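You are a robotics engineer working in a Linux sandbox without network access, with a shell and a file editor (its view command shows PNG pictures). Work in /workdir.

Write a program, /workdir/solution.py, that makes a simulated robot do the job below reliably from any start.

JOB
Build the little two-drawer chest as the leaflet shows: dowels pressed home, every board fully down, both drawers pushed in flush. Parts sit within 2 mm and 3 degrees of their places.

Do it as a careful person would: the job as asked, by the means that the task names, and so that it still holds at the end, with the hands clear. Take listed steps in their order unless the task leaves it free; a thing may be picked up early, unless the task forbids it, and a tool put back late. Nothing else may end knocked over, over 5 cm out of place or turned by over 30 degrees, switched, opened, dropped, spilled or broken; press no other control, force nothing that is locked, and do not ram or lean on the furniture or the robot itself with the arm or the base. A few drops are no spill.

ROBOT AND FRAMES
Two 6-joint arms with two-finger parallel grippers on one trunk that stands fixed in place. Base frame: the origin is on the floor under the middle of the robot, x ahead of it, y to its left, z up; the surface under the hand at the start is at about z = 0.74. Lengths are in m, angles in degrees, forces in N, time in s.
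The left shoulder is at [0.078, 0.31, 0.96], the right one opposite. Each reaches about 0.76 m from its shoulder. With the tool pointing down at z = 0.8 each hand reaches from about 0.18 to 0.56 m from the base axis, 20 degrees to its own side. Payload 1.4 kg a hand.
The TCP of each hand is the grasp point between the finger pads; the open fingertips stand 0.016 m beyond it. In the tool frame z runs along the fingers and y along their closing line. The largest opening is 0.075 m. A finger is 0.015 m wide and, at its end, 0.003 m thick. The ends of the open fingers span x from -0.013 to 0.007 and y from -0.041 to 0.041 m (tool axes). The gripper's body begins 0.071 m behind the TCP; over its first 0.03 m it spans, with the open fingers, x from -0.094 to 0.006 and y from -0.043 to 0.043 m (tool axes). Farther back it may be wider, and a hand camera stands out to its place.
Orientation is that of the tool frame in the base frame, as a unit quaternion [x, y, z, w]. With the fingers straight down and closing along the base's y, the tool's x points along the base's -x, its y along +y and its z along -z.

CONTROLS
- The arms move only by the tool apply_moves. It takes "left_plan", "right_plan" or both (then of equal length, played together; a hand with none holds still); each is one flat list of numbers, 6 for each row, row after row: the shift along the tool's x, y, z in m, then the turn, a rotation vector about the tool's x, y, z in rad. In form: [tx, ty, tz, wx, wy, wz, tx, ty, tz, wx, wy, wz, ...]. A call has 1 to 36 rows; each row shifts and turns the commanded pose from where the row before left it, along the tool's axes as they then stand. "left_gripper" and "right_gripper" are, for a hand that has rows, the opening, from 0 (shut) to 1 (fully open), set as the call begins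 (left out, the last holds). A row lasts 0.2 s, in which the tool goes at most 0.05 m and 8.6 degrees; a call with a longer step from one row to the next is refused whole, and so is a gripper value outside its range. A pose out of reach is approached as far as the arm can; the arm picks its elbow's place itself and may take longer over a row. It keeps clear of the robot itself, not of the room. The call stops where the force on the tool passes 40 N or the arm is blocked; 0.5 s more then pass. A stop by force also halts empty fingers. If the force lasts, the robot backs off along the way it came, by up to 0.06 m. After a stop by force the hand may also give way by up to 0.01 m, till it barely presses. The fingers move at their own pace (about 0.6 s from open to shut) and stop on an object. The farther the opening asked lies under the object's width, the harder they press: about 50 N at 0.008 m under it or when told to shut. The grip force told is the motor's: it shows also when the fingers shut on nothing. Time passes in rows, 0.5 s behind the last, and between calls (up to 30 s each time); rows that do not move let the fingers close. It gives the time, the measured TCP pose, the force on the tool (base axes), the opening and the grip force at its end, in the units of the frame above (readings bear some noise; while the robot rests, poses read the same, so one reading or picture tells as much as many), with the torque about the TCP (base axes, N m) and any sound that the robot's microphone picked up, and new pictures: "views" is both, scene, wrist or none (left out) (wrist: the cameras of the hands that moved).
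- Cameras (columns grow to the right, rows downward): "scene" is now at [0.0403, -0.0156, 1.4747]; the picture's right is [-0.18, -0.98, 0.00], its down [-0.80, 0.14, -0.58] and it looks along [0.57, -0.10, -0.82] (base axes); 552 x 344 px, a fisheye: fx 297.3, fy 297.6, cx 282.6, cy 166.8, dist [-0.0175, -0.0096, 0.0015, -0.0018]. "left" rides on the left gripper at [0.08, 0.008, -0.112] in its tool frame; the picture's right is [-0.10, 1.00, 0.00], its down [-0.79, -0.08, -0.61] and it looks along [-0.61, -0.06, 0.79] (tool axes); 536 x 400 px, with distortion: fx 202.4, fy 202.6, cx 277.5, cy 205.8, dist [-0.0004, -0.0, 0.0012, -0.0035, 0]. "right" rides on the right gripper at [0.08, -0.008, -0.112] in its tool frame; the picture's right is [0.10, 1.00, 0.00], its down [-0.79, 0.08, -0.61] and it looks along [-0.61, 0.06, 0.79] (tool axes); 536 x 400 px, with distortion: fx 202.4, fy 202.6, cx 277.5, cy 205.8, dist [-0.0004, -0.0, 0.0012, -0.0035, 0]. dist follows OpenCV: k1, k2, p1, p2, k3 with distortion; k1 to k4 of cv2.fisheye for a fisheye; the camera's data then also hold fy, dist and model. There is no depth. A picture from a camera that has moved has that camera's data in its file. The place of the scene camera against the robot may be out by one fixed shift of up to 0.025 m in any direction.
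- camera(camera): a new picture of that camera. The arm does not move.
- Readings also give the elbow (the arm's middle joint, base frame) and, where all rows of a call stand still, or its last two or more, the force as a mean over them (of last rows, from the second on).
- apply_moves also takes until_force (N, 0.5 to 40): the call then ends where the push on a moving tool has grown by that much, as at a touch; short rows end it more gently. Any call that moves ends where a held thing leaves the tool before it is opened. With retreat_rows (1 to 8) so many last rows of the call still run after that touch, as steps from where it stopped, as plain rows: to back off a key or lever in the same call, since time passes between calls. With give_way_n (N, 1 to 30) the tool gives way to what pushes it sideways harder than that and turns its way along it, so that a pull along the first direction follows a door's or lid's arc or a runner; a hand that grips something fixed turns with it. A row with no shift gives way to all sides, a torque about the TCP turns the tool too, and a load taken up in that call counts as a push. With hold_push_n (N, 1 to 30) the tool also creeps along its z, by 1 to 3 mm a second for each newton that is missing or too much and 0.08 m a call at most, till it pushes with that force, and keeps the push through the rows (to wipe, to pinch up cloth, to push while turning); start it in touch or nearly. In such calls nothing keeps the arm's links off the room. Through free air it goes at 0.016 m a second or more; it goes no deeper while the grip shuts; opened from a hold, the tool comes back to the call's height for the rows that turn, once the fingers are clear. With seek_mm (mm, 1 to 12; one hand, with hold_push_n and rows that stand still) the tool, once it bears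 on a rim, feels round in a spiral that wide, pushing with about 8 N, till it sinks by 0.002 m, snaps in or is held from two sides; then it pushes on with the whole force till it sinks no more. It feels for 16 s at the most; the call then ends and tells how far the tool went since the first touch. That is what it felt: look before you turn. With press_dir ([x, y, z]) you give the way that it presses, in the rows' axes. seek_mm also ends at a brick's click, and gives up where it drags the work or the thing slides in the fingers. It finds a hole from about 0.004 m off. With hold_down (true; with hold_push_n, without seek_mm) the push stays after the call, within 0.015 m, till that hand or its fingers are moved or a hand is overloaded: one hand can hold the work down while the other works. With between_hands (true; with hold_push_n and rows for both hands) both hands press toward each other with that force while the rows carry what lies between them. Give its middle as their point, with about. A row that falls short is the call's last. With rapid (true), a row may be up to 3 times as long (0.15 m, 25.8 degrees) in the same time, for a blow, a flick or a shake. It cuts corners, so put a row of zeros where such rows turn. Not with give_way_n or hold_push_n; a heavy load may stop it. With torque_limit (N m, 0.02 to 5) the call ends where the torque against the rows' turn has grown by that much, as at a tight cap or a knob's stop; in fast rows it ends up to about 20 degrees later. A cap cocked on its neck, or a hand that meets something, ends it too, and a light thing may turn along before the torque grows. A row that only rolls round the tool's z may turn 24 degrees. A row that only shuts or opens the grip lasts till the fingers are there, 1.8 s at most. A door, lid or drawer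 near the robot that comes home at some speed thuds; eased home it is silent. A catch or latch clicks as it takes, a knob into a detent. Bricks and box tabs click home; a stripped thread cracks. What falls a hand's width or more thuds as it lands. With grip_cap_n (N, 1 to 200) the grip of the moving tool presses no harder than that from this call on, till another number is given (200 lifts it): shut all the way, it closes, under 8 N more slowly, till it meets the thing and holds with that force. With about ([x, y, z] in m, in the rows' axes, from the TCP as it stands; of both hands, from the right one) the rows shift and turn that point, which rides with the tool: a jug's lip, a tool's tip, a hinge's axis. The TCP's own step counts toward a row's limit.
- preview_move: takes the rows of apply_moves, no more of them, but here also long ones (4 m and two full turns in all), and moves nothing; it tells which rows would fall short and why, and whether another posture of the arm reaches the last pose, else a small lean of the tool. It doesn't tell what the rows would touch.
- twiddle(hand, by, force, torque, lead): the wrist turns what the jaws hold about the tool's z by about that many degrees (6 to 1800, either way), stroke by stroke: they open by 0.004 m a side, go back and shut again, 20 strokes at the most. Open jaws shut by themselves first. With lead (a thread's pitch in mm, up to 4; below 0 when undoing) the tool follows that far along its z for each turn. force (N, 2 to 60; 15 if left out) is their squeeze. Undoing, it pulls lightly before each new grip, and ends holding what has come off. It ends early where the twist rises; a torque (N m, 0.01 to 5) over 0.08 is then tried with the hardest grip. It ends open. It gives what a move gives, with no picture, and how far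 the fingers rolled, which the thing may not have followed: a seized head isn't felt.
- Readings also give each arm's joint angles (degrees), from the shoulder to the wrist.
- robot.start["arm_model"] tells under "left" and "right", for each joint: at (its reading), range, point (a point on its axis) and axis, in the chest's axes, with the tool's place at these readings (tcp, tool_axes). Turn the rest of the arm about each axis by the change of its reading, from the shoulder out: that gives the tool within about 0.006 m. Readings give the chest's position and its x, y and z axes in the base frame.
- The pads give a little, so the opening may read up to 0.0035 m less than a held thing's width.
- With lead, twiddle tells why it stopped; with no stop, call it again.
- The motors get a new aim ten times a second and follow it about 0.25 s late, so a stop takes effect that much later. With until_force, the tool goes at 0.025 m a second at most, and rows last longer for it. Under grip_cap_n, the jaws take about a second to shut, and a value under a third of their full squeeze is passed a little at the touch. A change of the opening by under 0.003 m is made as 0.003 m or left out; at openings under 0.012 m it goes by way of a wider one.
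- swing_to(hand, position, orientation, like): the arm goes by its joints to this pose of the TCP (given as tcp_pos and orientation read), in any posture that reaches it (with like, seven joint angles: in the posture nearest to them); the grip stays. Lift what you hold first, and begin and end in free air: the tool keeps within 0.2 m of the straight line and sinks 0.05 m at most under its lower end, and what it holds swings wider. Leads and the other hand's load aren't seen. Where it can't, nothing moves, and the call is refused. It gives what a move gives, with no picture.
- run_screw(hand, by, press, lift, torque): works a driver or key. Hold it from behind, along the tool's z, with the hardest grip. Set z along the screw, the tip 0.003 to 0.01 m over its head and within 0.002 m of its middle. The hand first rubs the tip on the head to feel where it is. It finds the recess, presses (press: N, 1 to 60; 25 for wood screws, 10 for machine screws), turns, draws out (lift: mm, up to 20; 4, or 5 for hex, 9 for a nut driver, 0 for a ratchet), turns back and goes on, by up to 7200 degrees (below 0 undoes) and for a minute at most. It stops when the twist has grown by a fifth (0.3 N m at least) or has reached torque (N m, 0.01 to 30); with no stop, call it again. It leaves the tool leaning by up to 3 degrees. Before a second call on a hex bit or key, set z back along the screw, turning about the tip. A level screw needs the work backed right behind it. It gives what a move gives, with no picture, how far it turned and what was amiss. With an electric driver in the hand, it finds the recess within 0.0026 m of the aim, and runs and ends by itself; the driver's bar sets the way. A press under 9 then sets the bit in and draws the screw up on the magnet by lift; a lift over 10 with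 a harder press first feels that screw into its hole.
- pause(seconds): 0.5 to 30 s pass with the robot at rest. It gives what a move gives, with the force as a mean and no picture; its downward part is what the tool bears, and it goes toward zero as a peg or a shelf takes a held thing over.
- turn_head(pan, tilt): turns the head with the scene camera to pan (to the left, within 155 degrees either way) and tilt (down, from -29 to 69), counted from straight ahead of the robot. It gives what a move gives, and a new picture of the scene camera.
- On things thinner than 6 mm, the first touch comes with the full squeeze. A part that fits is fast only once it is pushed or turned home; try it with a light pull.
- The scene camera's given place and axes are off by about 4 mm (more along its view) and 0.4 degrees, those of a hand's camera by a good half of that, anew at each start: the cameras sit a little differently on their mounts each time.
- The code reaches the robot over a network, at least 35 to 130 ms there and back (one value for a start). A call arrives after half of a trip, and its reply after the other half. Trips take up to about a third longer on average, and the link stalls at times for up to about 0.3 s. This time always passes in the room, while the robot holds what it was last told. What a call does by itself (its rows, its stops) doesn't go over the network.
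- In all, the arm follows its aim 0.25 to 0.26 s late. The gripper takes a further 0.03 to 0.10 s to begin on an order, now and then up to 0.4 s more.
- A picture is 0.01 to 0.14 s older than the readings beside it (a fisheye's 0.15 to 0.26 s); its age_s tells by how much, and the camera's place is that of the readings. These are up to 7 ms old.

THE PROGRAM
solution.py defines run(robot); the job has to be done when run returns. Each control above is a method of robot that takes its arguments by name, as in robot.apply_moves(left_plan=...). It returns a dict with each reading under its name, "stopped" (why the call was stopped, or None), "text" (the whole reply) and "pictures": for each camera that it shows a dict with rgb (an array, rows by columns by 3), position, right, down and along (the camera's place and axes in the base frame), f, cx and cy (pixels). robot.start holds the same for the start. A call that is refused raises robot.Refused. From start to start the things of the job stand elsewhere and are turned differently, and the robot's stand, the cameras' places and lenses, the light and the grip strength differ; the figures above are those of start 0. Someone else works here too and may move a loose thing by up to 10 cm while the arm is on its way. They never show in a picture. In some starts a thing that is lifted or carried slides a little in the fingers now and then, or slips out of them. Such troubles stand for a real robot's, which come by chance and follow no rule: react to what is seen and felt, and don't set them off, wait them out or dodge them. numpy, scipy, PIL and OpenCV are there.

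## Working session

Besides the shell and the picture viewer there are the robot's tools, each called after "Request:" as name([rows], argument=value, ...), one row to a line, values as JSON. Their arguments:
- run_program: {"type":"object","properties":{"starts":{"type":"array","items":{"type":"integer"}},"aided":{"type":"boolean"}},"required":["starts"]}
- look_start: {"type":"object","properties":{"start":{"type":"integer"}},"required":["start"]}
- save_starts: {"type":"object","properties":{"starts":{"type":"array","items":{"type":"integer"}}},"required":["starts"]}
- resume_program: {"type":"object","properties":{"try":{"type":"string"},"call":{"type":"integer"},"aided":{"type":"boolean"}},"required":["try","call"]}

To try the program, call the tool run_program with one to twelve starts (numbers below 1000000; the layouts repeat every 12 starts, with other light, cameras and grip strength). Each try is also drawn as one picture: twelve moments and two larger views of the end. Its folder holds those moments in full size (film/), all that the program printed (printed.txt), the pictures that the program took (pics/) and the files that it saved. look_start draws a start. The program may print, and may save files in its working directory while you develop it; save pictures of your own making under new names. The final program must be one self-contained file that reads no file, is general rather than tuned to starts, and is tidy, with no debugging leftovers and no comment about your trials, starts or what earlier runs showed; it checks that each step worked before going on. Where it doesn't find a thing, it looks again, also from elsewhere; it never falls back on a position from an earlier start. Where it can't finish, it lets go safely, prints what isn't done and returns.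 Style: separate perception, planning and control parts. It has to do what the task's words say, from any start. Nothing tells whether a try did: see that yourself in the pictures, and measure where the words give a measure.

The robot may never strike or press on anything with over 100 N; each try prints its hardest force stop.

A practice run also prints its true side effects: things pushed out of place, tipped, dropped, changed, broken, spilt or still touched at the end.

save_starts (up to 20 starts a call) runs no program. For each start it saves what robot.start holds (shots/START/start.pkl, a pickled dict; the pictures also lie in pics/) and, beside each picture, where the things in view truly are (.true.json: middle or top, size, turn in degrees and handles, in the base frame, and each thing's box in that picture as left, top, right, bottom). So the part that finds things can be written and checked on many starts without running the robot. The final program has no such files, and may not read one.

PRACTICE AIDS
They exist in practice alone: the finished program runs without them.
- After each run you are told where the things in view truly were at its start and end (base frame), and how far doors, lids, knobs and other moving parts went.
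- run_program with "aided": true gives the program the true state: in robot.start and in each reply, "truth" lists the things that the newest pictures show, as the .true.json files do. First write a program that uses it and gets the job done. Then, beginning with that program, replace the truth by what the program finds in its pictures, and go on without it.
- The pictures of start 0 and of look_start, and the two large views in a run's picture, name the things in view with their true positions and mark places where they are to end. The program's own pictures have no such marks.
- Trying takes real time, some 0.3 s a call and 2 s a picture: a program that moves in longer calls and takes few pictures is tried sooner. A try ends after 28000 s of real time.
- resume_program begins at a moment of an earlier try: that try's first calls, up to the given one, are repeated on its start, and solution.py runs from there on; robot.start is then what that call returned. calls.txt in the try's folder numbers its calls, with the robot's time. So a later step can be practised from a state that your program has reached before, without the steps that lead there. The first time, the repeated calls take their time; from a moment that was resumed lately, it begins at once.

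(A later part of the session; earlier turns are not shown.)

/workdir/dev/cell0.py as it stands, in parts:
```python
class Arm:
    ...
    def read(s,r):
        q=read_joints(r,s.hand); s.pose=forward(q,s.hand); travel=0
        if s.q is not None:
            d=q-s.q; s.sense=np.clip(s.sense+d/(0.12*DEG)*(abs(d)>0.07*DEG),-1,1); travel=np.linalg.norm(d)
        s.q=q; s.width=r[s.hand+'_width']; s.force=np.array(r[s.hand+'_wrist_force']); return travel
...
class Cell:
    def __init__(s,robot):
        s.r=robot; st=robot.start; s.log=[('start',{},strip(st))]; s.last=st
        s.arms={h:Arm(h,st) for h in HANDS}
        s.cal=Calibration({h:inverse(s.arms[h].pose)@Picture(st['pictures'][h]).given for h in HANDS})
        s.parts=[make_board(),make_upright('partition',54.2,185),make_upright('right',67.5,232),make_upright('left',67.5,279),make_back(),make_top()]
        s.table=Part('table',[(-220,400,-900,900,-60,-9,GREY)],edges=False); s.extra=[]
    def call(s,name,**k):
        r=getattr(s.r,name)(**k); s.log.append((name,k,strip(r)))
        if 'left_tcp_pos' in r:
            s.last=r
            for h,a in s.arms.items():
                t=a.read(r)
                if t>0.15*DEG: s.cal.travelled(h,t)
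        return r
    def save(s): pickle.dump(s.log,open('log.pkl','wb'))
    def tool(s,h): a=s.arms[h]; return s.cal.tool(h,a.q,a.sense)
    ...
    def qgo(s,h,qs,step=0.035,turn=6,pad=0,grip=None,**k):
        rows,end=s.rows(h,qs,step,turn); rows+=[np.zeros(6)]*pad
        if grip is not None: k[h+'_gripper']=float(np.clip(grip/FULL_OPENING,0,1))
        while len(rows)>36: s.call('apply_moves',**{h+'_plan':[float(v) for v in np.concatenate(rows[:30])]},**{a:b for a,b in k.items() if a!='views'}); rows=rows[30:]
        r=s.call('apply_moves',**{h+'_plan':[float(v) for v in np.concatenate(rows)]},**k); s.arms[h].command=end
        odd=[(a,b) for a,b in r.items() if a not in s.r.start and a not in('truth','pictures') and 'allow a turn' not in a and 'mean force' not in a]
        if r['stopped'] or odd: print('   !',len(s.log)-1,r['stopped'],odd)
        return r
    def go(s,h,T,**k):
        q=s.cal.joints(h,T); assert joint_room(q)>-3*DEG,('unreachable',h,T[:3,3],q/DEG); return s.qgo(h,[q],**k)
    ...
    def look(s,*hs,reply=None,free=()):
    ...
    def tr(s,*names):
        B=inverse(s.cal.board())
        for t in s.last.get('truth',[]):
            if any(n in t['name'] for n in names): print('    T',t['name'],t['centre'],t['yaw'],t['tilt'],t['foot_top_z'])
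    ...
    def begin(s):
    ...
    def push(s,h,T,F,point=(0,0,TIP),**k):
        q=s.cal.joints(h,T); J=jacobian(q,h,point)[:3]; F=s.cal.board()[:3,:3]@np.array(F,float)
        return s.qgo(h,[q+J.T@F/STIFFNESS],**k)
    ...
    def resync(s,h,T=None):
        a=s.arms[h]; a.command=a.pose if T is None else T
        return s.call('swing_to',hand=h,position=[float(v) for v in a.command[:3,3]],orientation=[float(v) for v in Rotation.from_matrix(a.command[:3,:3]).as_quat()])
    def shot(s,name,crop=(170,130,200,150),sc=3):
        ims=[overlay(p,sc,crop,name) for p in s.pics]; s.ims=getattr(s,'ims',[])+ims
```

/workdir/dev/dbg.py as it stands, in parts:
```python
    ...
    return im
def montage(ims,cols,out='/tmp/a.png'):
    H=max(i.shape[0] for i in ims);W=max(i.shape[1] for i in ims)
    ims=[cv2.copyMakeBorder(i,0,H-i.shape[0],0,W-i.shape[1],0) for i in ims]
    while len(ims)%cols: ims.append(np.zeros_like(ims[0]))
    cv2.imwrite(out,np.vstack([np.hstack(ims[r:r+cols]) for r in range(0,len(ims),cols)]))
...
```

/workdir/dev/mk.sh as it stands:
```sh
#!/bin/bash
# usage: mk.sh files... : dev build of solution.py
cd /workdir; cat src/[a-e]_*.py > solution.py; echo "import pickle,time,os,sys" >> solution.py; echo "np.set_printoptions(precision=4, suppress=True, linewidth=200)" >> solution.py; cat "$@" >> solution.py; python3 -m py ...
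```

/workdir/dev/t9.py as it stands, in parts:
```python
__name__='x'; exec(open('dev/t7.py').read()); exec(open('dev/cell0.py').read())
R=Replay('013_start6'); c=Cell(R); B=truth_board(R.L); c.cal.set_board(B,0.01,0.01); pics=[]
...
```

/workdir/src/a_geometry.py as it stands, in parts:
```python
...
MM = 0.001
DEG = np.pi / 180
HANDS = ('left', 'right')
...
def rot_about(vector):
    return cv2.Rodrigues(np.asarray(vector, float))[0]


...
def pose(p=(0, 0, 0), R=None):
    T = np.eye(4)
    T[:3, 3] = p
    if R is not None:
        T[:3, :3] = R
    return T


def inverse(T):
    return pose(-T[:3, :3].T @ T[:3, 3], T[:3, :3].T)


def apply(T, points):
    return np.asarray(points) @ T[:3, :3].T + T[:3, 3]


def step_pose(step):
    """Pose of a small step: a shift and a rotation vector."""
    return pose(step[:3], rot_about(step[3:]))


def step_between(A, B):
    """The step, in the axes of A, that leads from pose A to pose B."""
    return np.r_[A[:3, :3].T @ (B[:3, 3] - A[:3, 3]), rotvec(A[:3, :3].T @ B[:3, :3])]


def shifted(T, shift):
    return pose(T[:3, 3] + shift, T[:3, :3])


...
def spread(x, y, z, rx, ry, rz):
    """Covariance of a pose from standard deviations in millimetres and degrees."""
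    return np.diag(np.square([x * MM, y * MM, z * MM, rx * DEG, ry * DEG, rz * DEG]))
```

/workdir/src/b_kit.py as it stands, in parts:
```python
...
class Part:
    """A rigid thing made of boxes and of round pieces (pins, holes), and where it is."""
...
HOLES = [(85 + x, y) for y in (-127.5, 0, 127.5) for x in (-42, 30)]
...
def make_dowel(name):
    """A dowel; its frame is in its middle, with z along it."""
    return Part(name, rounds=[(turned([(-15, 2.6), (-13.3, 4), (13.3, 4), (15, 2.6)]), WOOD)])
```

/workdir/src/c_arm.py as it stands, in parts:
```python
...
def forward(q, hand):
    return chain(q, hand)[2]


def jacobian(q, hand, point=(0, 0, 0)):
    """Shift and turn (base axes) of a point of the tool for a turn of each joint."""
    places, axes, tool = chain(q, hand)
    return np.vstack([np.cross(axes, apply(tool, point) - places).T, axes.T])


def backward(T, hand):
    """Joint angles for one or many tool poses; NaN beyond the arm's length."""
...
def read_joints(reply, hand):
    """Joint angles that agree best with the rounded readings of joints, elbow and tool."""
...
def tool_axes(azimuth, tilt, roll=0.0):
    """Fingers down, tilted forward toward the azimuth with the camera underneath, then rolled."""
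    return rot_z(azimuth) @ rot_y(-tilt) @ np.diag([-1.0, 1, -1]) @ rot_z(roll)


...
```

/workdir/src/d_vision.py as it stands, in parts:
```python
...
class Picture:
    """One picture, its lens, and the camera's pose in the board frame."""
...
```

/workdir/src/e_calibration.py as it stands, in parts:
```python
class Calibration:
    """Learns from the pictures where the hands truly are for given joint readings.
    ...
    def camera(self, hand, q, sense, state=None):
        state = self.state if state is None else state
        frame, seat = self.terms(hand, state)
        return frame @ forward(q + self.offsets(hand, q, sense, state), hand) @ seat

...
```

View /workdir/runs/014_start10/m.png

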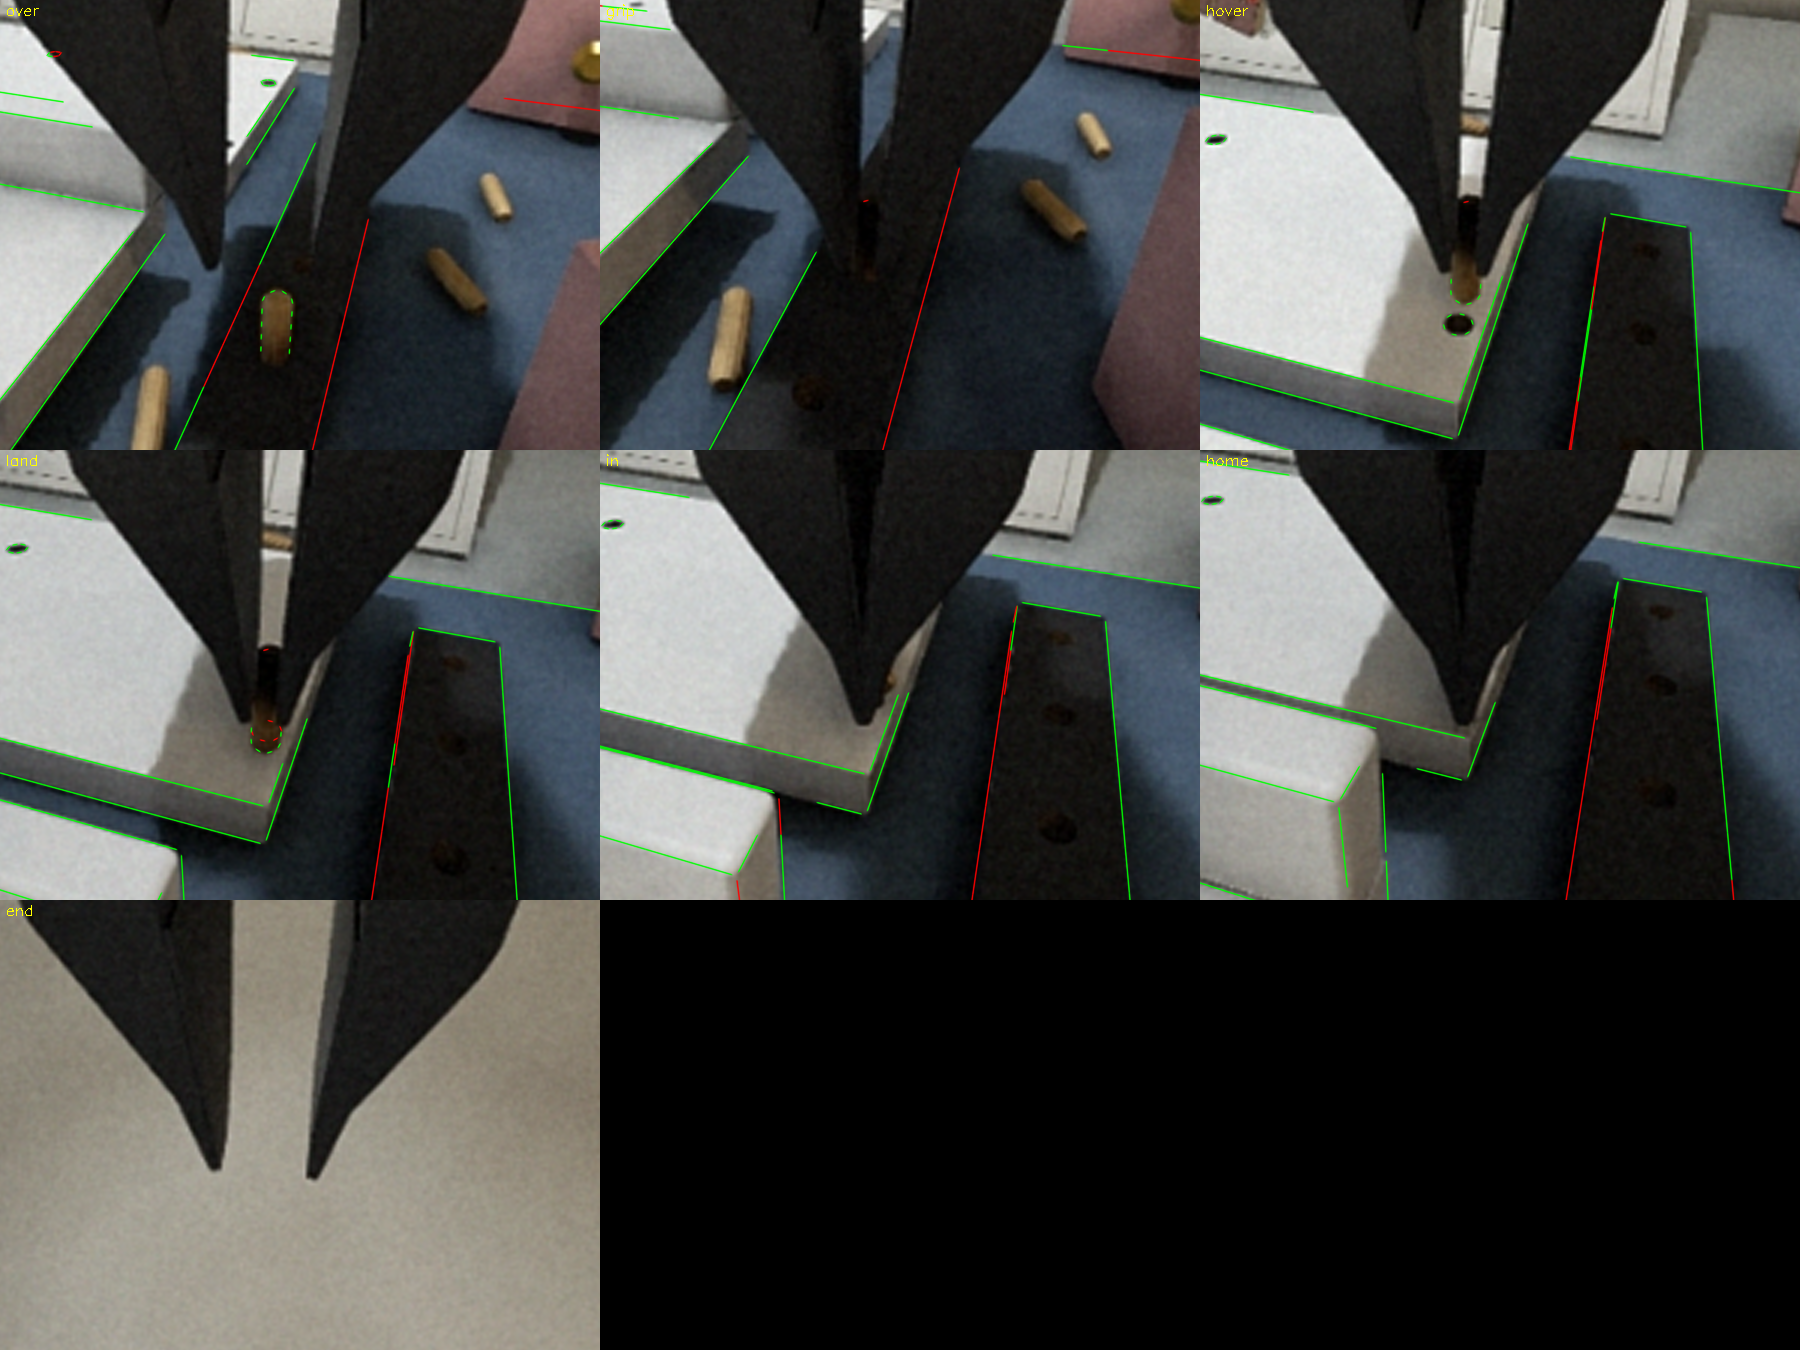

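```bash
cd /workdir; cat runs/014_start10/calls.txt | cut -c1-200 | tail -25; ls runs/014_start10 runs/014_start10/pics runs/014_start10/film; cut -c1-400 runs/014_start10/printed.txt | tail -8
```

```text
20 53.1 s apply_moves
21 53.9 s apply_moves
22 55.7 s apply_moves
23 55.7 s camera
24 58.0 s apply_moves
25 59.3 s apply_moves
26 61.3 s apply_moves
27 61.4 s camera
28 63.6 s apply_moves
29 63.6 s camera
30 64.8 s apply_moves
31 64.9 s camera
32 67.7 s apply_moves
33 69.8 s apply_moves
34 71.8 s apply_moves
35 73.2 s apply_moves
36 75.6 s apply_moves
37 77.4 s apply_moves
38 77.4 s camera
39 84.1 s apply_moves
40 88.7 s apply_moves
41 90.1 s apply_moves
42 91.6 s apply_moves
43 93.4 s apply_moves
44 93.5 s camera
runs/014_start10:
calls.txt
film
film.png
log.pkl
m.png
pics
printed.txt
solution.py

runs/014_start10/film:
00_0s.png
01_4s.png
02_17s.png
03_24s.png
04_39s.png
05_47s.png
06_58s.png
07_64s.png
08_76s.png
09_84s.png
10_93s.png
11_94s.png

runs/014_start10/pics:
000_left.json
000_left.png
000_right.json
000_right.png
000_scene.json
000_scene.png
003_scene.json
003_scene.png
004_left.json
004_left.png
006_left.json
006_left.png
007_left.json
007_left.png
009_left.json
009_left.png
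010_left.json
010_left.png
013_right.json
013_right.png
015_right.json
015_right.png
016_right.json
016_right.png
018_right.json
018_right.png
019_right.json
019_right.png
024_right.json
024_right.png
030_right.json
030_right.png
035_right.json
035_right.png
038_right.json
038_right.png
040_right.json
040_right.png
049_right.json
049_right.png
056_right.json
056_right.png
056_scene.json
056_scene.png
057_right.json
057_right.png
pull [ 63.2  18.2 130.8] [ 15.5   3.3 -31.1] [ 0.   0.2 -1.7]
   ! 41 None [('stops so far', '3, the hardest at 42 N')]
   ! 42 None [('stops so far', '3, the hardest at 42 N')]
   ! 43 None [('stops so far', '3, the hardest at 42 N')]
[ 0.0326 -0.1304  0.014 ] [0.0291 0.0257 0.9992]
    T fluted dowel [0.497, -0.062, 0.753] -11.0 90 [0.747, 0.759]
    T fluted dowel [0.498, -0.277, 0.753] -57.0 90 [0.748, 0.758]
    T fluted dowel [0.557, -0.292, 0.753] -79.0 90 [0.748, 0.758]
```

```bash
cd /workdir; python3 - <<'E'
import re
s=open('dev/cell0.py').read()
s=s.replace("""**k); s.arms[h].command=end
        odd=[(a,b) for a,b in r.items() if a not in s.r.start and a not in('truth','pictures') and 'allow a turn' not in a and 'mean force' not in a]
        if r['stopped'] or odd: print('   !',len(s.log)-1,r['stopped'],odd)
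""","""**k); s.arms[h].command=s.arms[h].pose if 'is now the measured one' in r['text'] else end
        odd=[(a,b) for a,b in r.items() if a not in s.keys and a not in('truth','pictures','stops so far') and 'allow a turn' not in a and 'mean force' not in a and 'stopped in' not in a]
        if r['stopped'] or odd: print('   !',s.n,str(r['stopped'])[:90],odd)
""")
s=s.replace("s.r=robot; st=robot.start;","s.r=robot; st=robot.start; s.n=0; s.keys=set(st); s.ims=[];")
s=s.replace("r=getattr(s.r,name)(**k);","r=getattr(s.r,name)(**k); s.n+=1;")
s+='''    def keep(s,name,**extra):
        d={k:v for k,v in s.__dict__.items() if k not in('r','log','pics','ims','last')}; d.update(extra)
        pickle.dump(dict(d,arms={h:a.__dict__ for h,a in s.arms.items()},cal=s.cal.__dict__,parts=[p.__dict__ for p in s.parts],table=None),open(name+'.ck','wb')); print('checkpoint',name,s.n)
    def load(s,f):
        d=pickle.load(open('/workdir/runs/'+f+'.ck','rb'))
        for h in HANDS: s.arms[h].__dict__.update(d['arms'][h])
        s.cal.__dict__.update(d['cal']); s.parts=[]
        for p in d['parts']: q=Part('x'); q.__dict__.update(p); s.parts.append(q)
        for k in d:
            if k not in('arms','cal','parts','table'): setattr(s,k,d[k])
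    def hold(s,d): return inverse(s.cal.fingers[d.hand])@d.grip
'''
open('dev/cell0.py','w').write(s)
E
cat > dev/x5.py <<'E'
def run(robot):
    c=Cell(robot); c.verbose=False; h='right'; a=c.arms[h]
    try:
        c.begin()
        d=make_dowel('d'); d.pose=pose([-0.06,-0.178,0.017]); d.cov=spread(1,1,3,3,3,1); c.parts.append(d)
        R=tool_axes(10*DEG,8*DEG); g=np.array([-3,0,-1.])*MM
        def tool_at(p): return pose(p-R@g,R)
        T=tool_at(np.array([-0.06,-0.178,0.033]))
        c.go(h,shifted(T,[0,0,0.1]),grip=0.022)
        c.go(h,shifted(T,[0,0,0.03]),pad=1); c.look(h,free=[d]); c.shot('over'); c.keep('over')
        T=tool_at(apply(d.pose,[0,0,0.015])); c.go(h,T,step=0.008,pad=1); print('err',(step_between(T,c.tool(h))*1e3)[:3].round(1))
        r=c.qgo(h,[backward(a.command,h)],pad=4,grip=0); print('w',a.width,r['right_grasp_force'])
        d.hand=h; d.grip=inverse(c.cal.camera(h,a.q,a.sense))@d.pose
        c.go(h,shifted(T,[0,0,0.07]),step=0.01)
        c.go(h,pose([0.043,-0.08,0.017+0.045],R)); c.go(h,pose([0.043,-0.08,0.017+0.036],R),pad=1)
        def see(n):
            d.cov=spread(1.5,1,1.5,4,4,1); c.look(h,free=[d]); c.shot(n); H=c.hold(d)
            print(n,'foot',(apply(H,[0,0,-0.015])*1e3).round(1),'ang',(np.arctan2(-H[0,2],-H[2,2])/DEG).round(1),c.q['d'],'tipB',(apply(c.tool(h)@H,[0,0,-0.015])*1e3).round(1),a.force,a.width)
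        see('held'); c.keep('held')
        pt=apply(c.hold(d),[0,0,-0.015])
        def tool_for(p): return pose(p-R@pt,R)
        P=np.array([0.043,-0.08,0.017])
        for F in (1,3,6,10,15,20):
            c.push(h,tool_for(P),[0,0,-F],pt,step=0.004,pad=1); see('z%d'%F)
        for F in (2,4):
            c.push(h,tool_for(P),[F,0,-10],pt,step=0.004,pad=1); see('x%d'%F)
        for F in (-2,-4):
            c.push(h,tool_for(P),[F,0,-10],pt,step=0.004,pad=1); see('x%d'%F)
    finally: c.save(); montage(c.ims,4,'m.png')
E
dev/mk.sh dev/dbg.py dev/cell0.py dev/x5.py
```

```text
(no output)
```

Request:
run_program(starts=[22], aided=true)

```text
start 22: the program ran to its end; ended at 83 s after 44 calls; force stops 5, the hardest at 44 N; side effects: dc dowel1 is still touched; picture: runs/015_start22/film.png
truly, at the start (base frame, m): chest plinth middle [0.585, -0.05, 0.757], turned -90.0 degrees; chest side middle [0.5, 0.229, 0.791], turned -90.0 degrees; chest partition middle [0.493, 0.135, 0.791], turned -90.0 degrees; chest side middle [0.5, 0.182, 0.791], turned -90.0 degrees; hardboard back middle [0.5, 0.272, 0.786], turned 0.0 degrees; chest top middle [0.4, -0.05, 0.794], turned -90.0 degrees; trinket drawer middle [0.397, -0.354, 0.785], turned -157.0 degrees; trinket drawer middle [0.687, -0.346, 0.785], turned -104.0 degrees; fluted dowel middle [0.416, -0.201, 0.753], turned -71.0 degrees; fluted dowel middle [0.44, -0.228, 0.767], turned -90.0 degrees; fluted dowel middle [0.498, -0.277, 0.753], turned -57.0 degrees; fluted dowel middle [0.557, -0.292, 0.753], turned -79.0 degrees; fluted dowel middle [0.707, -0.133, 0.744], turned -21.0 degrees; purple t-shirt middle [0.529, 0.457, 0.773], its own corners (two of the hem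, then the upper outer ends) [[0.551, 0.401, 0.741], [0.504, 0.451, 0.741], [0.54, 0.563, 0.744], [0.565, 0.485, 0.741]], the middle of its top edge [0.559, 0.47, 0.802], 18% lying open; folded teal t-shirt middle [0.51, -0.583, 0.771], turned -89.0 degrees; blue work board middle [0.5, -0.05, 0.757], turned -90.0 degrees
truly, at the end (base frame, m): chest plinth middle [0.585, -0.05, 0.757], turned -90.0 degrees; chest side middle [0.5, 0.229, 0.791], turned -90.0 degrees; chest partition middle [0.494, 0.135, 0.791], turned -90.0 degrees; chest side middle [0.5, 0.182, 0.791], turned -90.0 degrees; hardboard back middle [0.5, 0.272, 0.786], turned 0.0 degrees; chest top middle [0.4, -0.05, 0.794], turned -90.0 degrees; trinket drawer middle [0.397, -0.354, 0.785], turned -157.0 degrees; trinket drawer middle [0.687, -0.346, 0.785], turned -104.0 degrees; fluted dowel middle [0.535, -0.134, 0.78], turned -94.0 degrees; fluted dowel middle [0.498, -0.277, 0.753], turned -57.0 degrees; fluted dowel middle [0.487, -0.08, 0.753], turned 8.0 degrees; fluted dowel middle [0.557, -0.292, 0.753], turned -79.0 degrees; fluted dowel middle [0.707, -0.133, 0.744], turned -21.0 degrees; blue work board middle [0.5, -0.05, 0.757], turned -90.0 degrees; chest leaflet middle [0.822, -0.026, 0.873], turned -90.0 degrees; purple t-shirt middle [0.529, 0.457, 0.773], its own corners (two of the hem, then the upper outer ends) [[0.551, 0.401, 0.741], [0.504, 0.451, 0.741], [0.54, 0.563, 0.744], [0.565, 0.485, 0.741]], the middle of its top edge [0.559, 0.47, 0.802], 18% lying open
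checkpoint over 18
err [ 0.6  1.3 -2.6]
w 0.0066 55.0
held foot [ 0.7 -0.8 30.8] ang 7.6 (7, 7) tipB [ 45.1 -81.8  25.7] [-6.3 -2.4  0.5] 0.0066
checkpoint held 24
z1 foot [ 0.6 -0.7 30.8] ang 7.6 (5, 4) tipB [ 40.1 -83.2  16.4] [5.  1.9 4.8] 0.0066
z3 foot [ 0.5 -0.8 30.8] ang 7.5 (7, 5) tipB [ 40.3 -82.8  16.2] [-4.1 -1.4 11.9] 0.0066
z6 foot [ 0.5 -0.9 30.8] ang 7.3 (7, 5) tipB [ 39.9 -82.8  15.3] [ 1.8  0.2 23.5] 0.0066
z10 foot [ 0.4 -0.9 30.7] ang 7.5 (1, 0) tipB [ 36.1 -83.9   6.8] [-2.8 -0.4 33.1] 0.0066
   ! 33 stopped in row 5 (right hand): the force on the tool passed its limit at 44 N (the reading []
z15 foot [-0.8 -0.8 30.3] ang 6.1 (6, 4) tipB [ 39.4 -82.7  14.9] [-4.3 -1.5 14.7] 0.0066
   ! 35 stopped in row 10 (right hand): the force on the tool passed its limit at 43 N (the readin []
z20 foot [-0.9 -0.8 30.3] ang 5.8 (5, 4) tipB [ 38.  -82.9  15. ] [-3.8 -1.4 15.3] 0.0066
   ! 37 stopped in row 9 (right hand): the force on the tool passed its limit at 42 N (the reading []
x2 foot [-0.9 -0.7 30.4] ang 5.7 (5, 4) tipB [ 37.7 -82.9  14.8] [-1.1  0.1 15.1] 0.0066
x4 foot [-0.9 -0.7 30.4] ang 5.8 (1, 0) tipB [ 37.2 -84.9   4.1] [-6.1 -1.  37.1] 0.0066
   ! 41 stopped in row 4 (right hand): the force on the tool passed its limit at 41 N (the reading []
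x-2 foot [-0.9 -0.7 30.3] ang 5.7 (5, 4) tipB [ 41.2 -82.6  14.8] [-0.2  0.3 15.4] 0.0066
   ! 43 stopped in row 15 (right hand): the force on the tool passed its limit at 44 N (the readin []
x-4 foot [-1.  -0.8 30.3] ang 5.8 (5, 4) tipB [ 36.4 -83.5  14.9] [-3.7 -0.4 15.1] 0.0066
```

View /workdir/runs/015_start22/m.png

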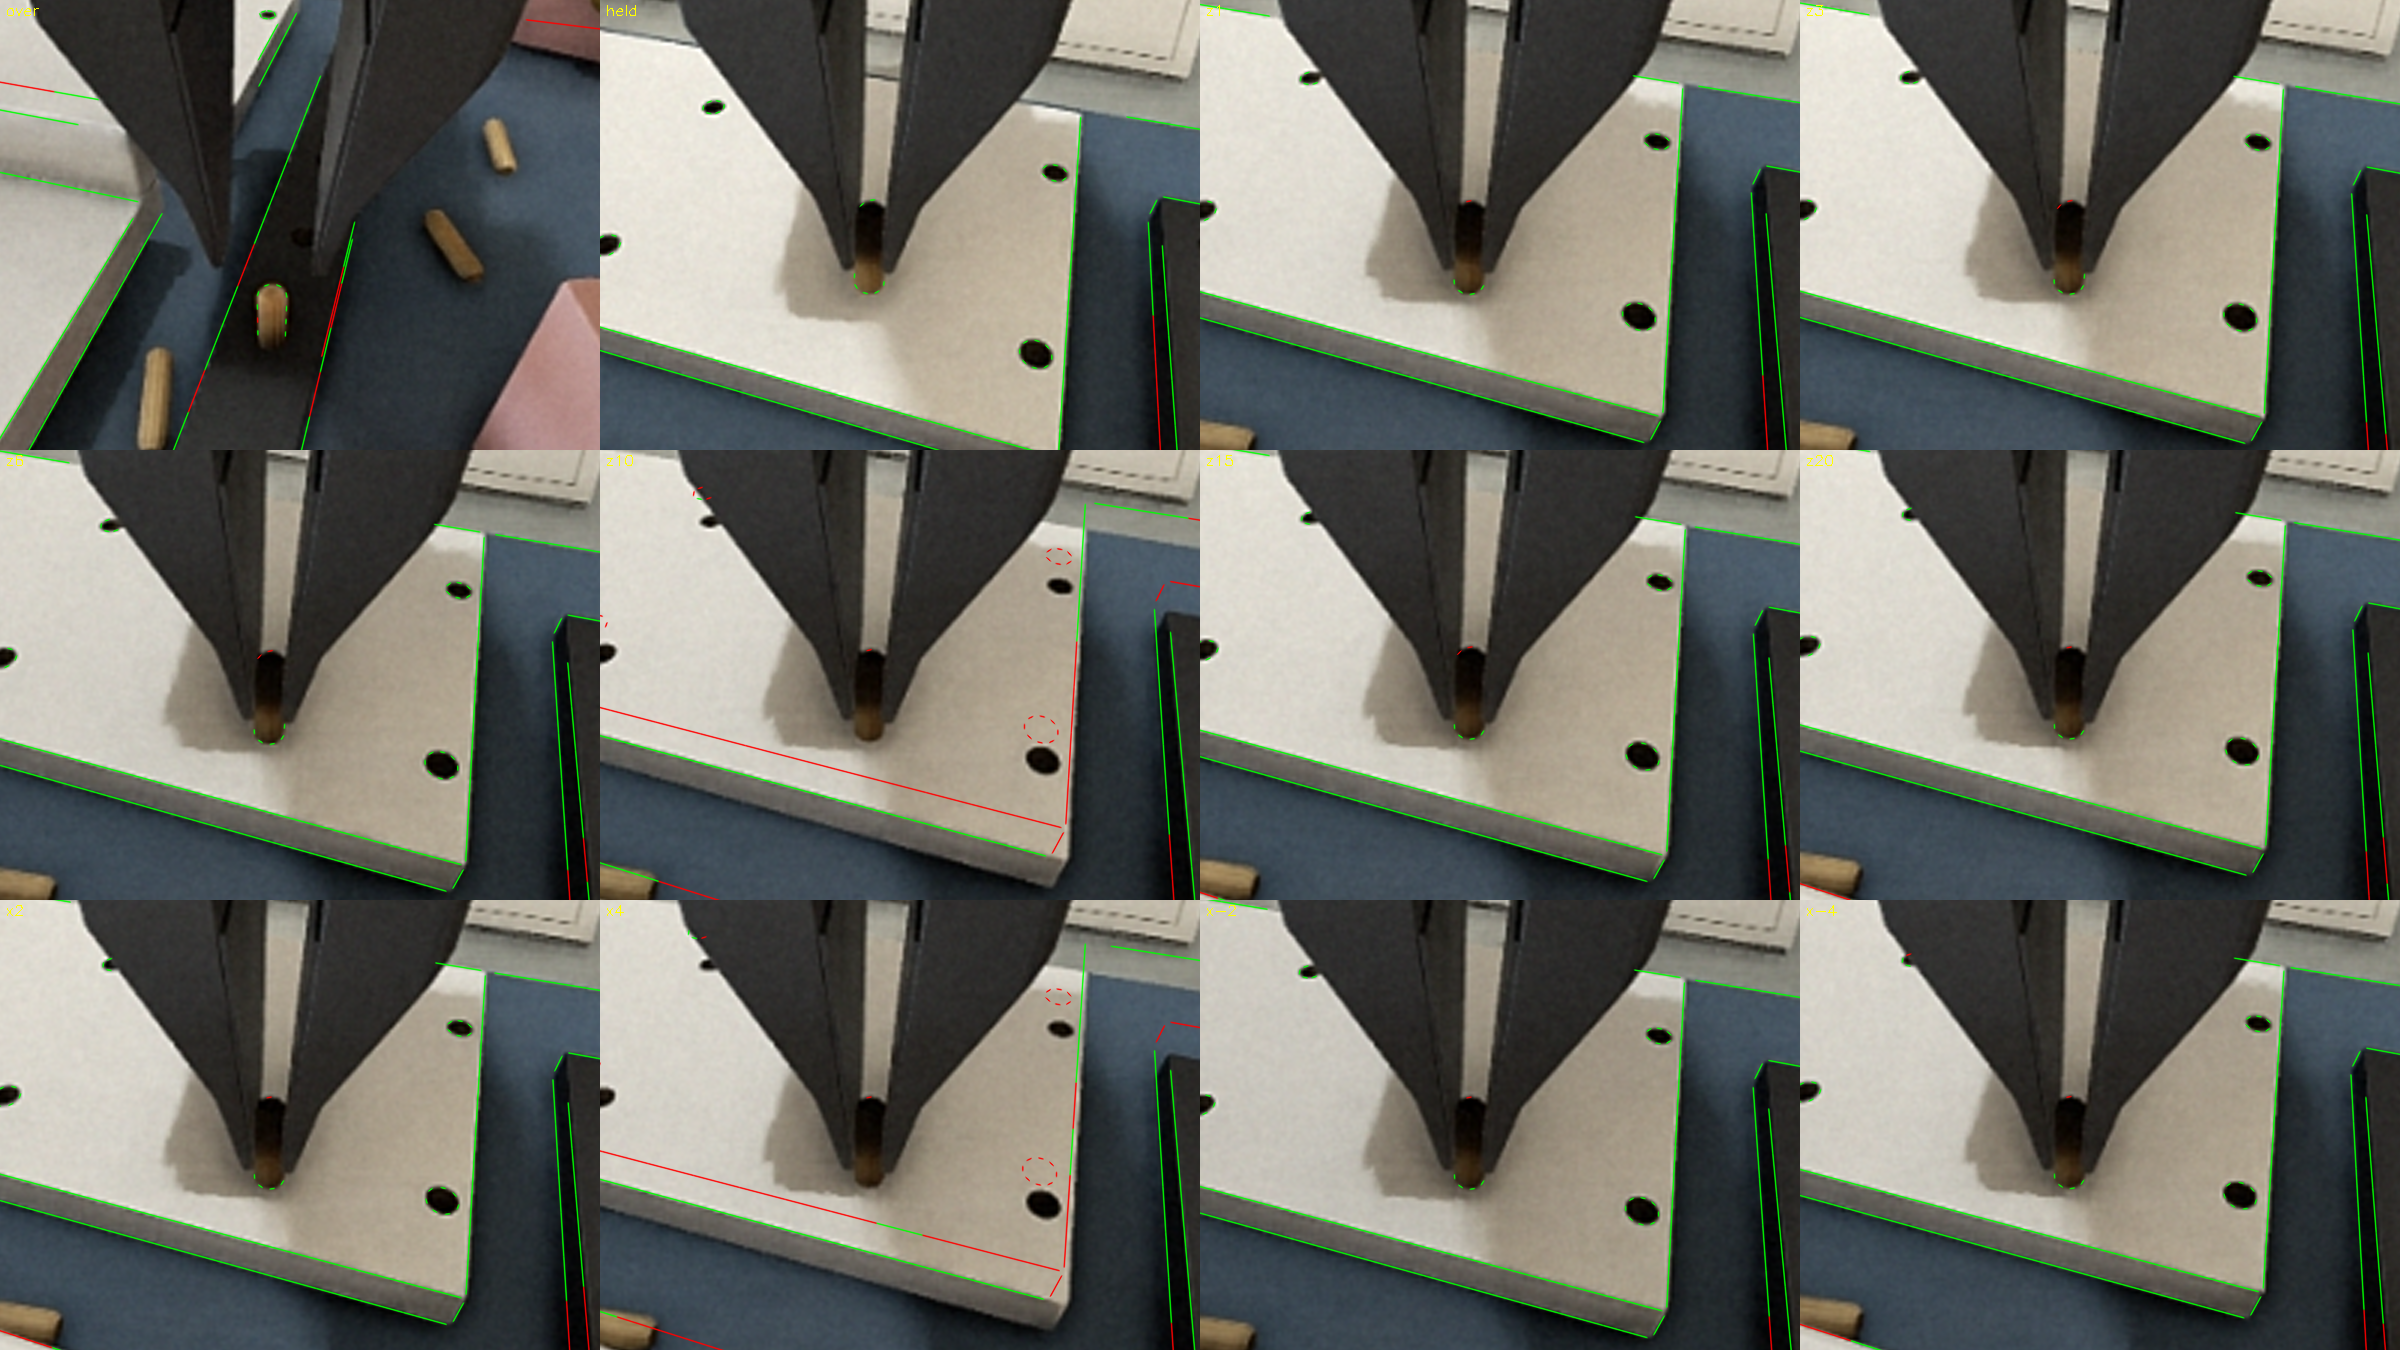

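```bash
cd /workdir; cat > dev/ser.py <<'E'
import sys; sys.path.insert(0,'/workdir')
exec(''.join(open(f).read() for f in sorted(__import__('glob').glob('src/[a-e]_*.py')))); exec(open('dev/dbg.py').read())
run,h,a,b=sys.argv[1],sys.argv[2],int(sys.argv[3]),int(sys.argv[4])
L=pickle.load(open(f'runs/{run}/log.pkl','rb')); cmd=forward(read_joints(L[0][2],h),h)
for i,(n,k,r) in enumerate(L):
    if h+'_tcp_pos' not in r: continue
    q=read_joints(r,h); T=forward(q,h)
    if n=='apply_moves' and h+'_plan' in k:
        for row in np.reshape(k[h+'_plan'],(-1,6)): cmd=cmd@step_pose(row)
    if a<=i<=b and n!='camera': print(i,'cmd',(cmd[:3,3]*1e3).round(1),'got',(T[:3,3]*1e3).round(1),'lead',((backward(cmd,h)-q)/DEG).round(2),'F',r[h+'_wrist_force'],r[h+'_ft_torque'],'STOP' if r['stopped'] else '')
    if 'is now the measured one' in r.get('text',''): cmd=T
print(L[b][2]['text'][:1500])
E
python3 dev/ser.py 015_start22 right 22 33
```

```text
22 cmd [ 542.7 -129.7  812.3] got [ 547.9 -127.5  813.7] lead [ 0.02  0.56 -0.76  1.78  0.46  0.94] F [-4.6, -1.0, -0.6] [0.04, -0.03, 0.05] 
23 cmd [ 543.  -129.6  803.3] got [ 541.3 -129.7  806.1] lead [-0.01  0.26  0.11 -0.63  0.34  0.77] F [-6.3, -2.4, 0.5] [0.01, 0.05, 0.01] 
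25 cmd [ 537.6 -128.4  794.2] got [ 535.8 -129.9  796.9] lead [ 0.08  0.95 -1.24  0.22  0.18  0.72] F [5.0, 1.9, 4.8] [0.01, 0.03, 0.01] 
27 cmd [ 533.2 -128.9  785.9] got [ 535.2 -129.8  794.4] lead [ 0.14  1.19 -0.37 -0.03  0.06  0.56] F [-4.1, -1.4, 11.9] [-0.04, -0.02, 0.02] 
29 cmd [ 527.9 -131.3  773.8] got [ 533.5 -130.   790.7] lead [ 0.03  1.92  0.16 -0.22  0.02  0.51] F [1.8, 0.2, 23.5] [-0.04, -0.07, 0.05] 
31 cmd [ 519.5 -134.5  756.7] got [ 530.1 -131.   782.3] lead [ 0.    2.57  1.01 -0.54  0.09  0.46] F [-2.8, -0.4, 33.1] [-0.02, -0.18, 0.03] 
33 cmd [ 509.9 -138.5  739.3] got [ 533.5 -130.3  791.7] lead [ 0.09  5.28  2.18 -0.88  0.41  0.44] F [-4.3, -1.5, 14.7] [0.03, -0.11, -0.02] STOP
t: 70.0
left_tcp_pos: [0.2808, 0.531, 0.9693]
left_orientation: [-0.175, 0.976, 0.026, 0.128]
left_wrist_force: [-0.1, -0.1, -0.5]
left_ft_torque: [0.04, -0.02, 0.0]
left_width: 0.075
left_grasp_force: 0.0
left_joint angles: [-46.2, 6.3, 0.0, 99.5, 60.5, 83.8, -25.1]
left_elbow: [0.094, 0.3351, 1.2218]
right_tcp_pos: [0.5335, -0.1304, 0.7918]
right_orientation: [-0.065, 0.996, 0.012, 0.061]
right_wrist_force: [-4.3, -1.5, 14.7]
right_ft_torque: [0.03, -0.11, -0.02]
right_width: 0.0066
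right_grasp_force: 54.6
right_joint angles: [18.9, 67.9, 0.0, 41.3, 63.6, 90.5, 11.4]
right_elbow: [0.31, -0.2139, 1.0588]
right joints allow a turn about the tool's z of: [110.0, -130.0]
chest position: [-0.0004, 0.0003, 0.96]
chest axes: [[1.0, 0.0, 0.0003], [0.0, 1.0, -0.0001], [-0.0003, 0.0001, 1.0]]
head pan, tilt: [6.0, 55.0]
stops so far: 1, the hardest at 44 N
stopped in row 5 (right hand): the force on the tool passed its limit at 44 N (the readings are from after the stop); the commanded pose is now the measured one
```

```bash
cd /workdir; cat > dev/stiff.py <<'E'
import sys
exec(''.join(open(f).read() for f in sorted(__import__('glob').glob('src/[a-e]_*.py')))); exec(open('dev/dbg.py').read())
X=[];Y=[]
for run in sys.argv[1:]:
  L=pickle.load(open(f'runs/{run}/log.pkl','rb'))
  for h in HANDS:
    cmd=forward(read_joints(L[0][2],h),h)
    for i,(n,k,r) in enumerate(L):
        if h+'_tcp_pos' not in r: continue
        q=read_joints(r,h); T=forward(q,h)
        if n=='apply_moves' and h+'_plan' in k:
            for row in np.reshape(k[h+'_plan'],(-1,6)): cmd=cmd@step_pose(row)
            if 'is now the measured one' in r.get('text',''): cmd=T; continue
            if r['stopped'] or any('reach' in x for x in r): break
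            X.append(backward(cmd,h)-q); Y.append(-jacobian(q,h).T@np.r_[r[h+'_wrist_force'],r[h+'_ft_torque']])
        if n=='swing_to' and k['hand']==h: cmd=pose(k['position'],Rotation.from_quat(k['orientation']).as_matrix())
X=np.array(X)/DEG;Y=np.array(Y); print(len(X))
im=np.full((600,1500,3),255,np.uint8)
for j in range(6):
    K=np.polyfit(X[:,j],Y[:,j],1); print(j,'K',K[0]/DEG,'off',K[1],'res',np.std(Y[:,j]-np.polyval(K,X[:,j])),'tau sd',Y[:,j].std(),'lead sd',X[:,j].std())
    ox,oy=250+500*(j%3),150+300*(j//3); sx=230/abs(X[:,j]).max(); sy=140/abs(Y[:,j]).max()
    cv2.line(im,(ox-240,oy),(ox+240,oy),(0,0,0)); cv2.line(im,(ox,oy-140),(ox,oy+140),(0,0,0)); cv2.putText(im,'j%d x%.2f y%.2f'%(j+1,abs(X[:,j]).max(),abs(Y[:,j]).max()),(ox-240,oy-120),0,0.5,(0,0,0))
    for x,y in zip(X[:,j],Y[:,j]): cv2.circle(im,(int(ox+x*sx),int(oy-y*sy)),2,(200,0,0),-1)
cv2.imwrite('/tmp/a.png',im)
E
python3 dev/stiff.py 015_start22 013_start6 012_start0 011_start0
```

```text
434
0 K -16.50379663989731 off -0.006091480269780257 res 0.24201143461739985 tau sd 0.24330105932428225 lead sd 0.0868522706823535
1 K 116.69362620341337 off 0.04749576222083339 res 1.20120240043666 tau sd 1.345374360546319 lead sd 0.2975050103180453
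2 K 46.956116771253576 off 0.0004104243394833702 res 1.0692349304867825 tau sd 1.097478883663572 lead sd 0.301851943184117
3 K -6.923234148229276 off -0.06499634547882933 res 0.7052136344402014 tau sd 0.70833195438722 lead sd 0.5494508614834833
4 K 3.1548634577542845 off -0.00039012787203917485 res 0.09563229813641154 tau sd 0.0974243769232445 lead sd 0.3378026290617867
5 K 0.8683581797471148 off 0.004744868245101982 res 0.05213114484762852 tau sd 0.052406215073340236 lead sd 0.353819112363572
```

View /tmp/a.png

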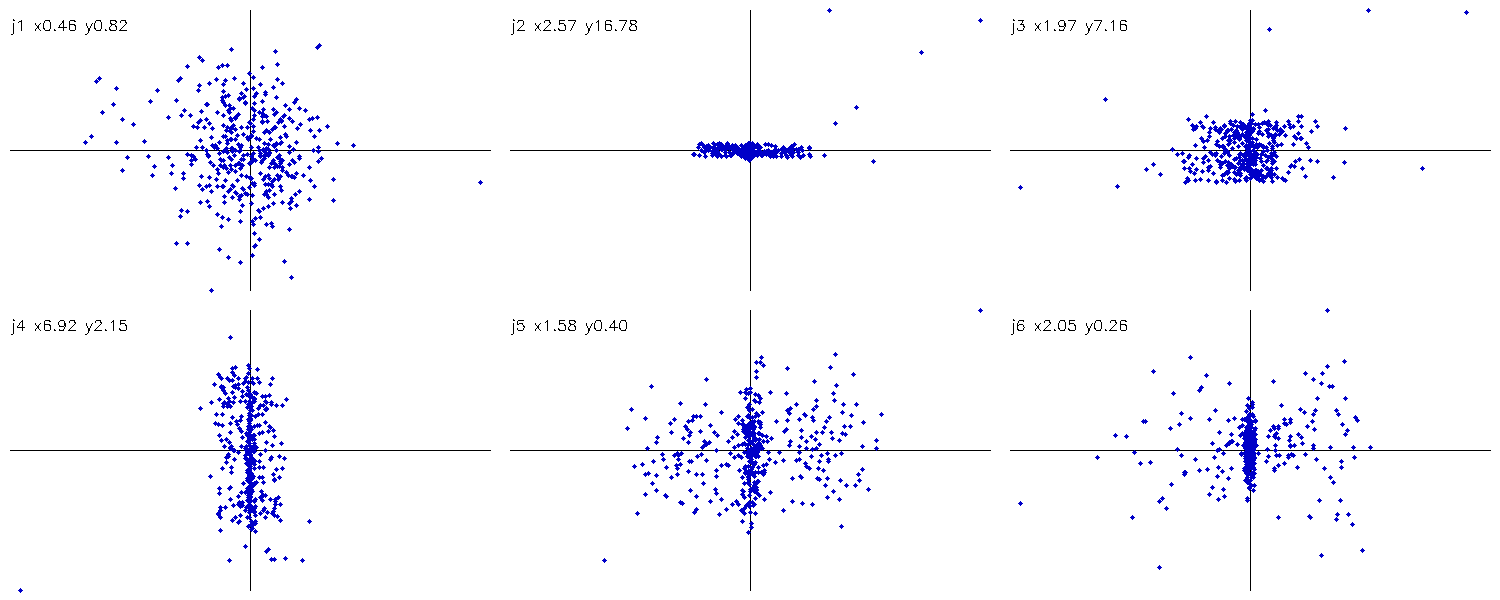

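```bash
cd /workdir; sed -i 's/^STIFFNESS = .*/STIFFNESS = np.array([350, 350, 350, 20, 20, 20.0])/' src/c_arm.py
cat > dev/x6.py <<'E'
def run(robot):
    c=Cell(robot); c.load('015_start22/held'); h='right'; a=c.arms[h]; d=c.parts[-1]
    try:
        def see(n,s=0.5):
            d.cov=spread(s,s,s,2,2,1); c.look(h,free=[d]); c.shot(n)
        H=c.hold(d); pt=apply(H,[0,0,-0.015]); R=tool_axes(10*DEG,8*DEG); R=rot_about(np.cross(R@H[:3,2],[0,0,1]))@R
        hole=np.array([*HOLES[0],17])*MM
        def tool_for(p): return pose(p-R@pt,R)
        tip=lambda:((apply(c.tool(h)@c.hold(d),[0,0,-0.015])-hole)*1e3).round(1)
        c.go(h,tool_for(hole+[0,0,0.02]),step=0.015); c.go(h,tool_for(hole+[0,0,0.006]),step=0.005,pad=1); see('hover'); print('hover',tip())
        off=np.zeros(3)
        for i in range(8):
            c.go(h,tool_for(hole+off+[0,0,-0.005]),step=0.003,pad=1); e=tip(); print('peck',e,a.force[2],off*1e3)
            if e[2]<-1.8: break
            see('miss'); off[:2]-=0.7*tip()[:2]*MM
            c.go(h,tool_for(hole+off+[0,0,0.008]),step=0.005)
        see('in'); c.keep('in')
        for z in (8,11,14,17,20,24,28,32):
            r=c.go(h,tool_for(hole+off+[-0.2*z*MM,0,-z*MM]),step=0.003,pad=2); k=tip(); see('z%d'%z); print('z',z,k,tip(),a.force,apply(c.hold(d),[0,0,-15*MM])[2].round(4),[v for k,v in r.items() if 'sound' in k or 'heard' in k]); 
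            if r['stopped']: break
        c.tr('dowel')
    finally: c.save(); montage(c.ims,4,'m.png')
E
dev/mk.sh dev/dbg.py dev/cell0.py dev/x6.py
```

```text
(no output)
```

Request:
resume_program(try="015_start22", call=24, aided=true)

```text
start 22: the program crashed; ended at 61 s after 0 calls; force stops 0; side effects: dc dowel1 is still touched; picture: runs/016_start22/film.png
truly, at the start (base frame, m): chest plinth middle [0.585, -0.05, 0.757], turned -90.0 degrees; chest side middle [0.5, 0.229, 0.791], turned -90.0 degrees; chest partition middle [0.493, 0.135, 0.791], turned -90.0 degrees; chest side middle [0.5, 0.182, 0.791], turned -90.0 degrees; hardboard back middle [0.5, 0.272, 0.786], turned 0.0 degrees; chest top middle [0.4, -0.05, 0.794], turned -90.0 degrees; trinket drawer middle [0.397, -0.354, 0.785], turned -157.0 degrees; trinket drawer middle [0.687, -0.346, 0.785], turned -104.0 degrees; fluted dowel middle [0.416, -0.201, 0.753], turned -71.0 degrees; fluted dowel middle [0.44, -0.228, 0.767], turned -90.0 degrees; fluted dowel middle [0.498, -0.277, 0.753], turned -57.0 degrees; fluted dowel middle [0.557, -0.292, 0.753], turned -79.0 degrees; fluted dowel middle [0.707, -0.133, 0.744], turned -21.0 degrees; purple t-shirt middle [0.529, 0.457, 0.773], its own corners (two of the hem, then the upper outer ends) [[0.551, 0.401, 0.741], [0.504, 0.451, 0.741], [0.54, 0.563, 0.744], [0.565, 0.485, 0.741]], the middle of its top edge [0.559, 0.47, 0.802], 18% lying open; folded teal t-shirt middle [0.51, -0.583, 0.771], turned -89.0 degrees; blue work board middle [0.5, -0.05, 0.757], turned -90.0 degrees
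truly, at the end (base frame, m): chest plinth middle [0.585, -0.05, 0.757], turned -90.0 degrees; chest side middle [0.5, 0.229, 0.791], turned -90.0 degrees; chest partition middle [0.494, 0.135, 0.791], turned -90.0 degrees; chest side middle [0.5, 0.182, 0.791], turned -90.0 degrees; hardboard back middle [0.5, 0.272, 0.786], turned 0.0 degrees; chest top middle [0.4, -0.05, 0.794], turned -90.0 degrees; trinket drawer middle [0.397, -0.354, 0.785], turned -157.0 degrees; trinket drawer middle [0.687, -0.346, 0.785], turned -104.0 degrees; fluted dowel middle [0.545, -0.132, 0.79], turned -89.0 degrees; fluted dowel middle [0.498, -0.277, 0.753], turned -57.0 degrees; fluted dowel middle [0.487, -0.08, 0.753], turned 8.0 degrees; fluted dowel middle [0.557, -0.292, 0.753], turned -79.0 degrees; fluted dowel middle [0.707, -0.133, 0.744], turned -21.0 degrees; blue work board middle [0.5, -0.05, 0.757], turned -90.0 degrees; chest leaflet middle [0.822, -0.026, 0.873], turned -90.0 degrees; purple t-shirt middle [0.529, 0.457, 0.773], its own corners (two of the hem, then the upper outer ends) [[0.551, 0.401, 0.741], [0.504, 0.451, 0.741], [0.54, 0.563, 0.744], [0.565, 0.485, 0.741]], the middle of its top edge [0.559, 0.47, 0.802], 18% lying open
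Traceback (most recent call last):
  File "solution.py", line 868, in run
    c=Cell(robot); c.load('015_start22/held'); h='right'; a=c.arms[h]; d=c.parts[-1]
  File "solution.py", line 765, in __init__
    s.cal=Calibration({h:inverse(s.arms[h].pose)@Picture(st['pictures'][h]).given for h in HANDS})
                                                         ~~~~~~~~~~~~~~^^^
KeyError: 'left'
```

```bash
cd /workdir; python3 - <<'E'
s=open('dev/cell0.py').read()
s=s.replace("""s.cal=Calibration({h:inverse(s.arms[h].pose)@Picture(st['pictures'][h]).given for h in HANDS})""","""s.cal=Calibration({h:inverse(s.arms[h].pose)@Picture(st['pictures'][h]).given if h in st.get('pictures',{}) else np.eye(4) for h in HANDS})""")
open('dev/cell0.py','w').write(s)
E
dev/mk.sh dev/dbg.py dev/cell0.py dev/x6.py
```

```text
(no output)
```

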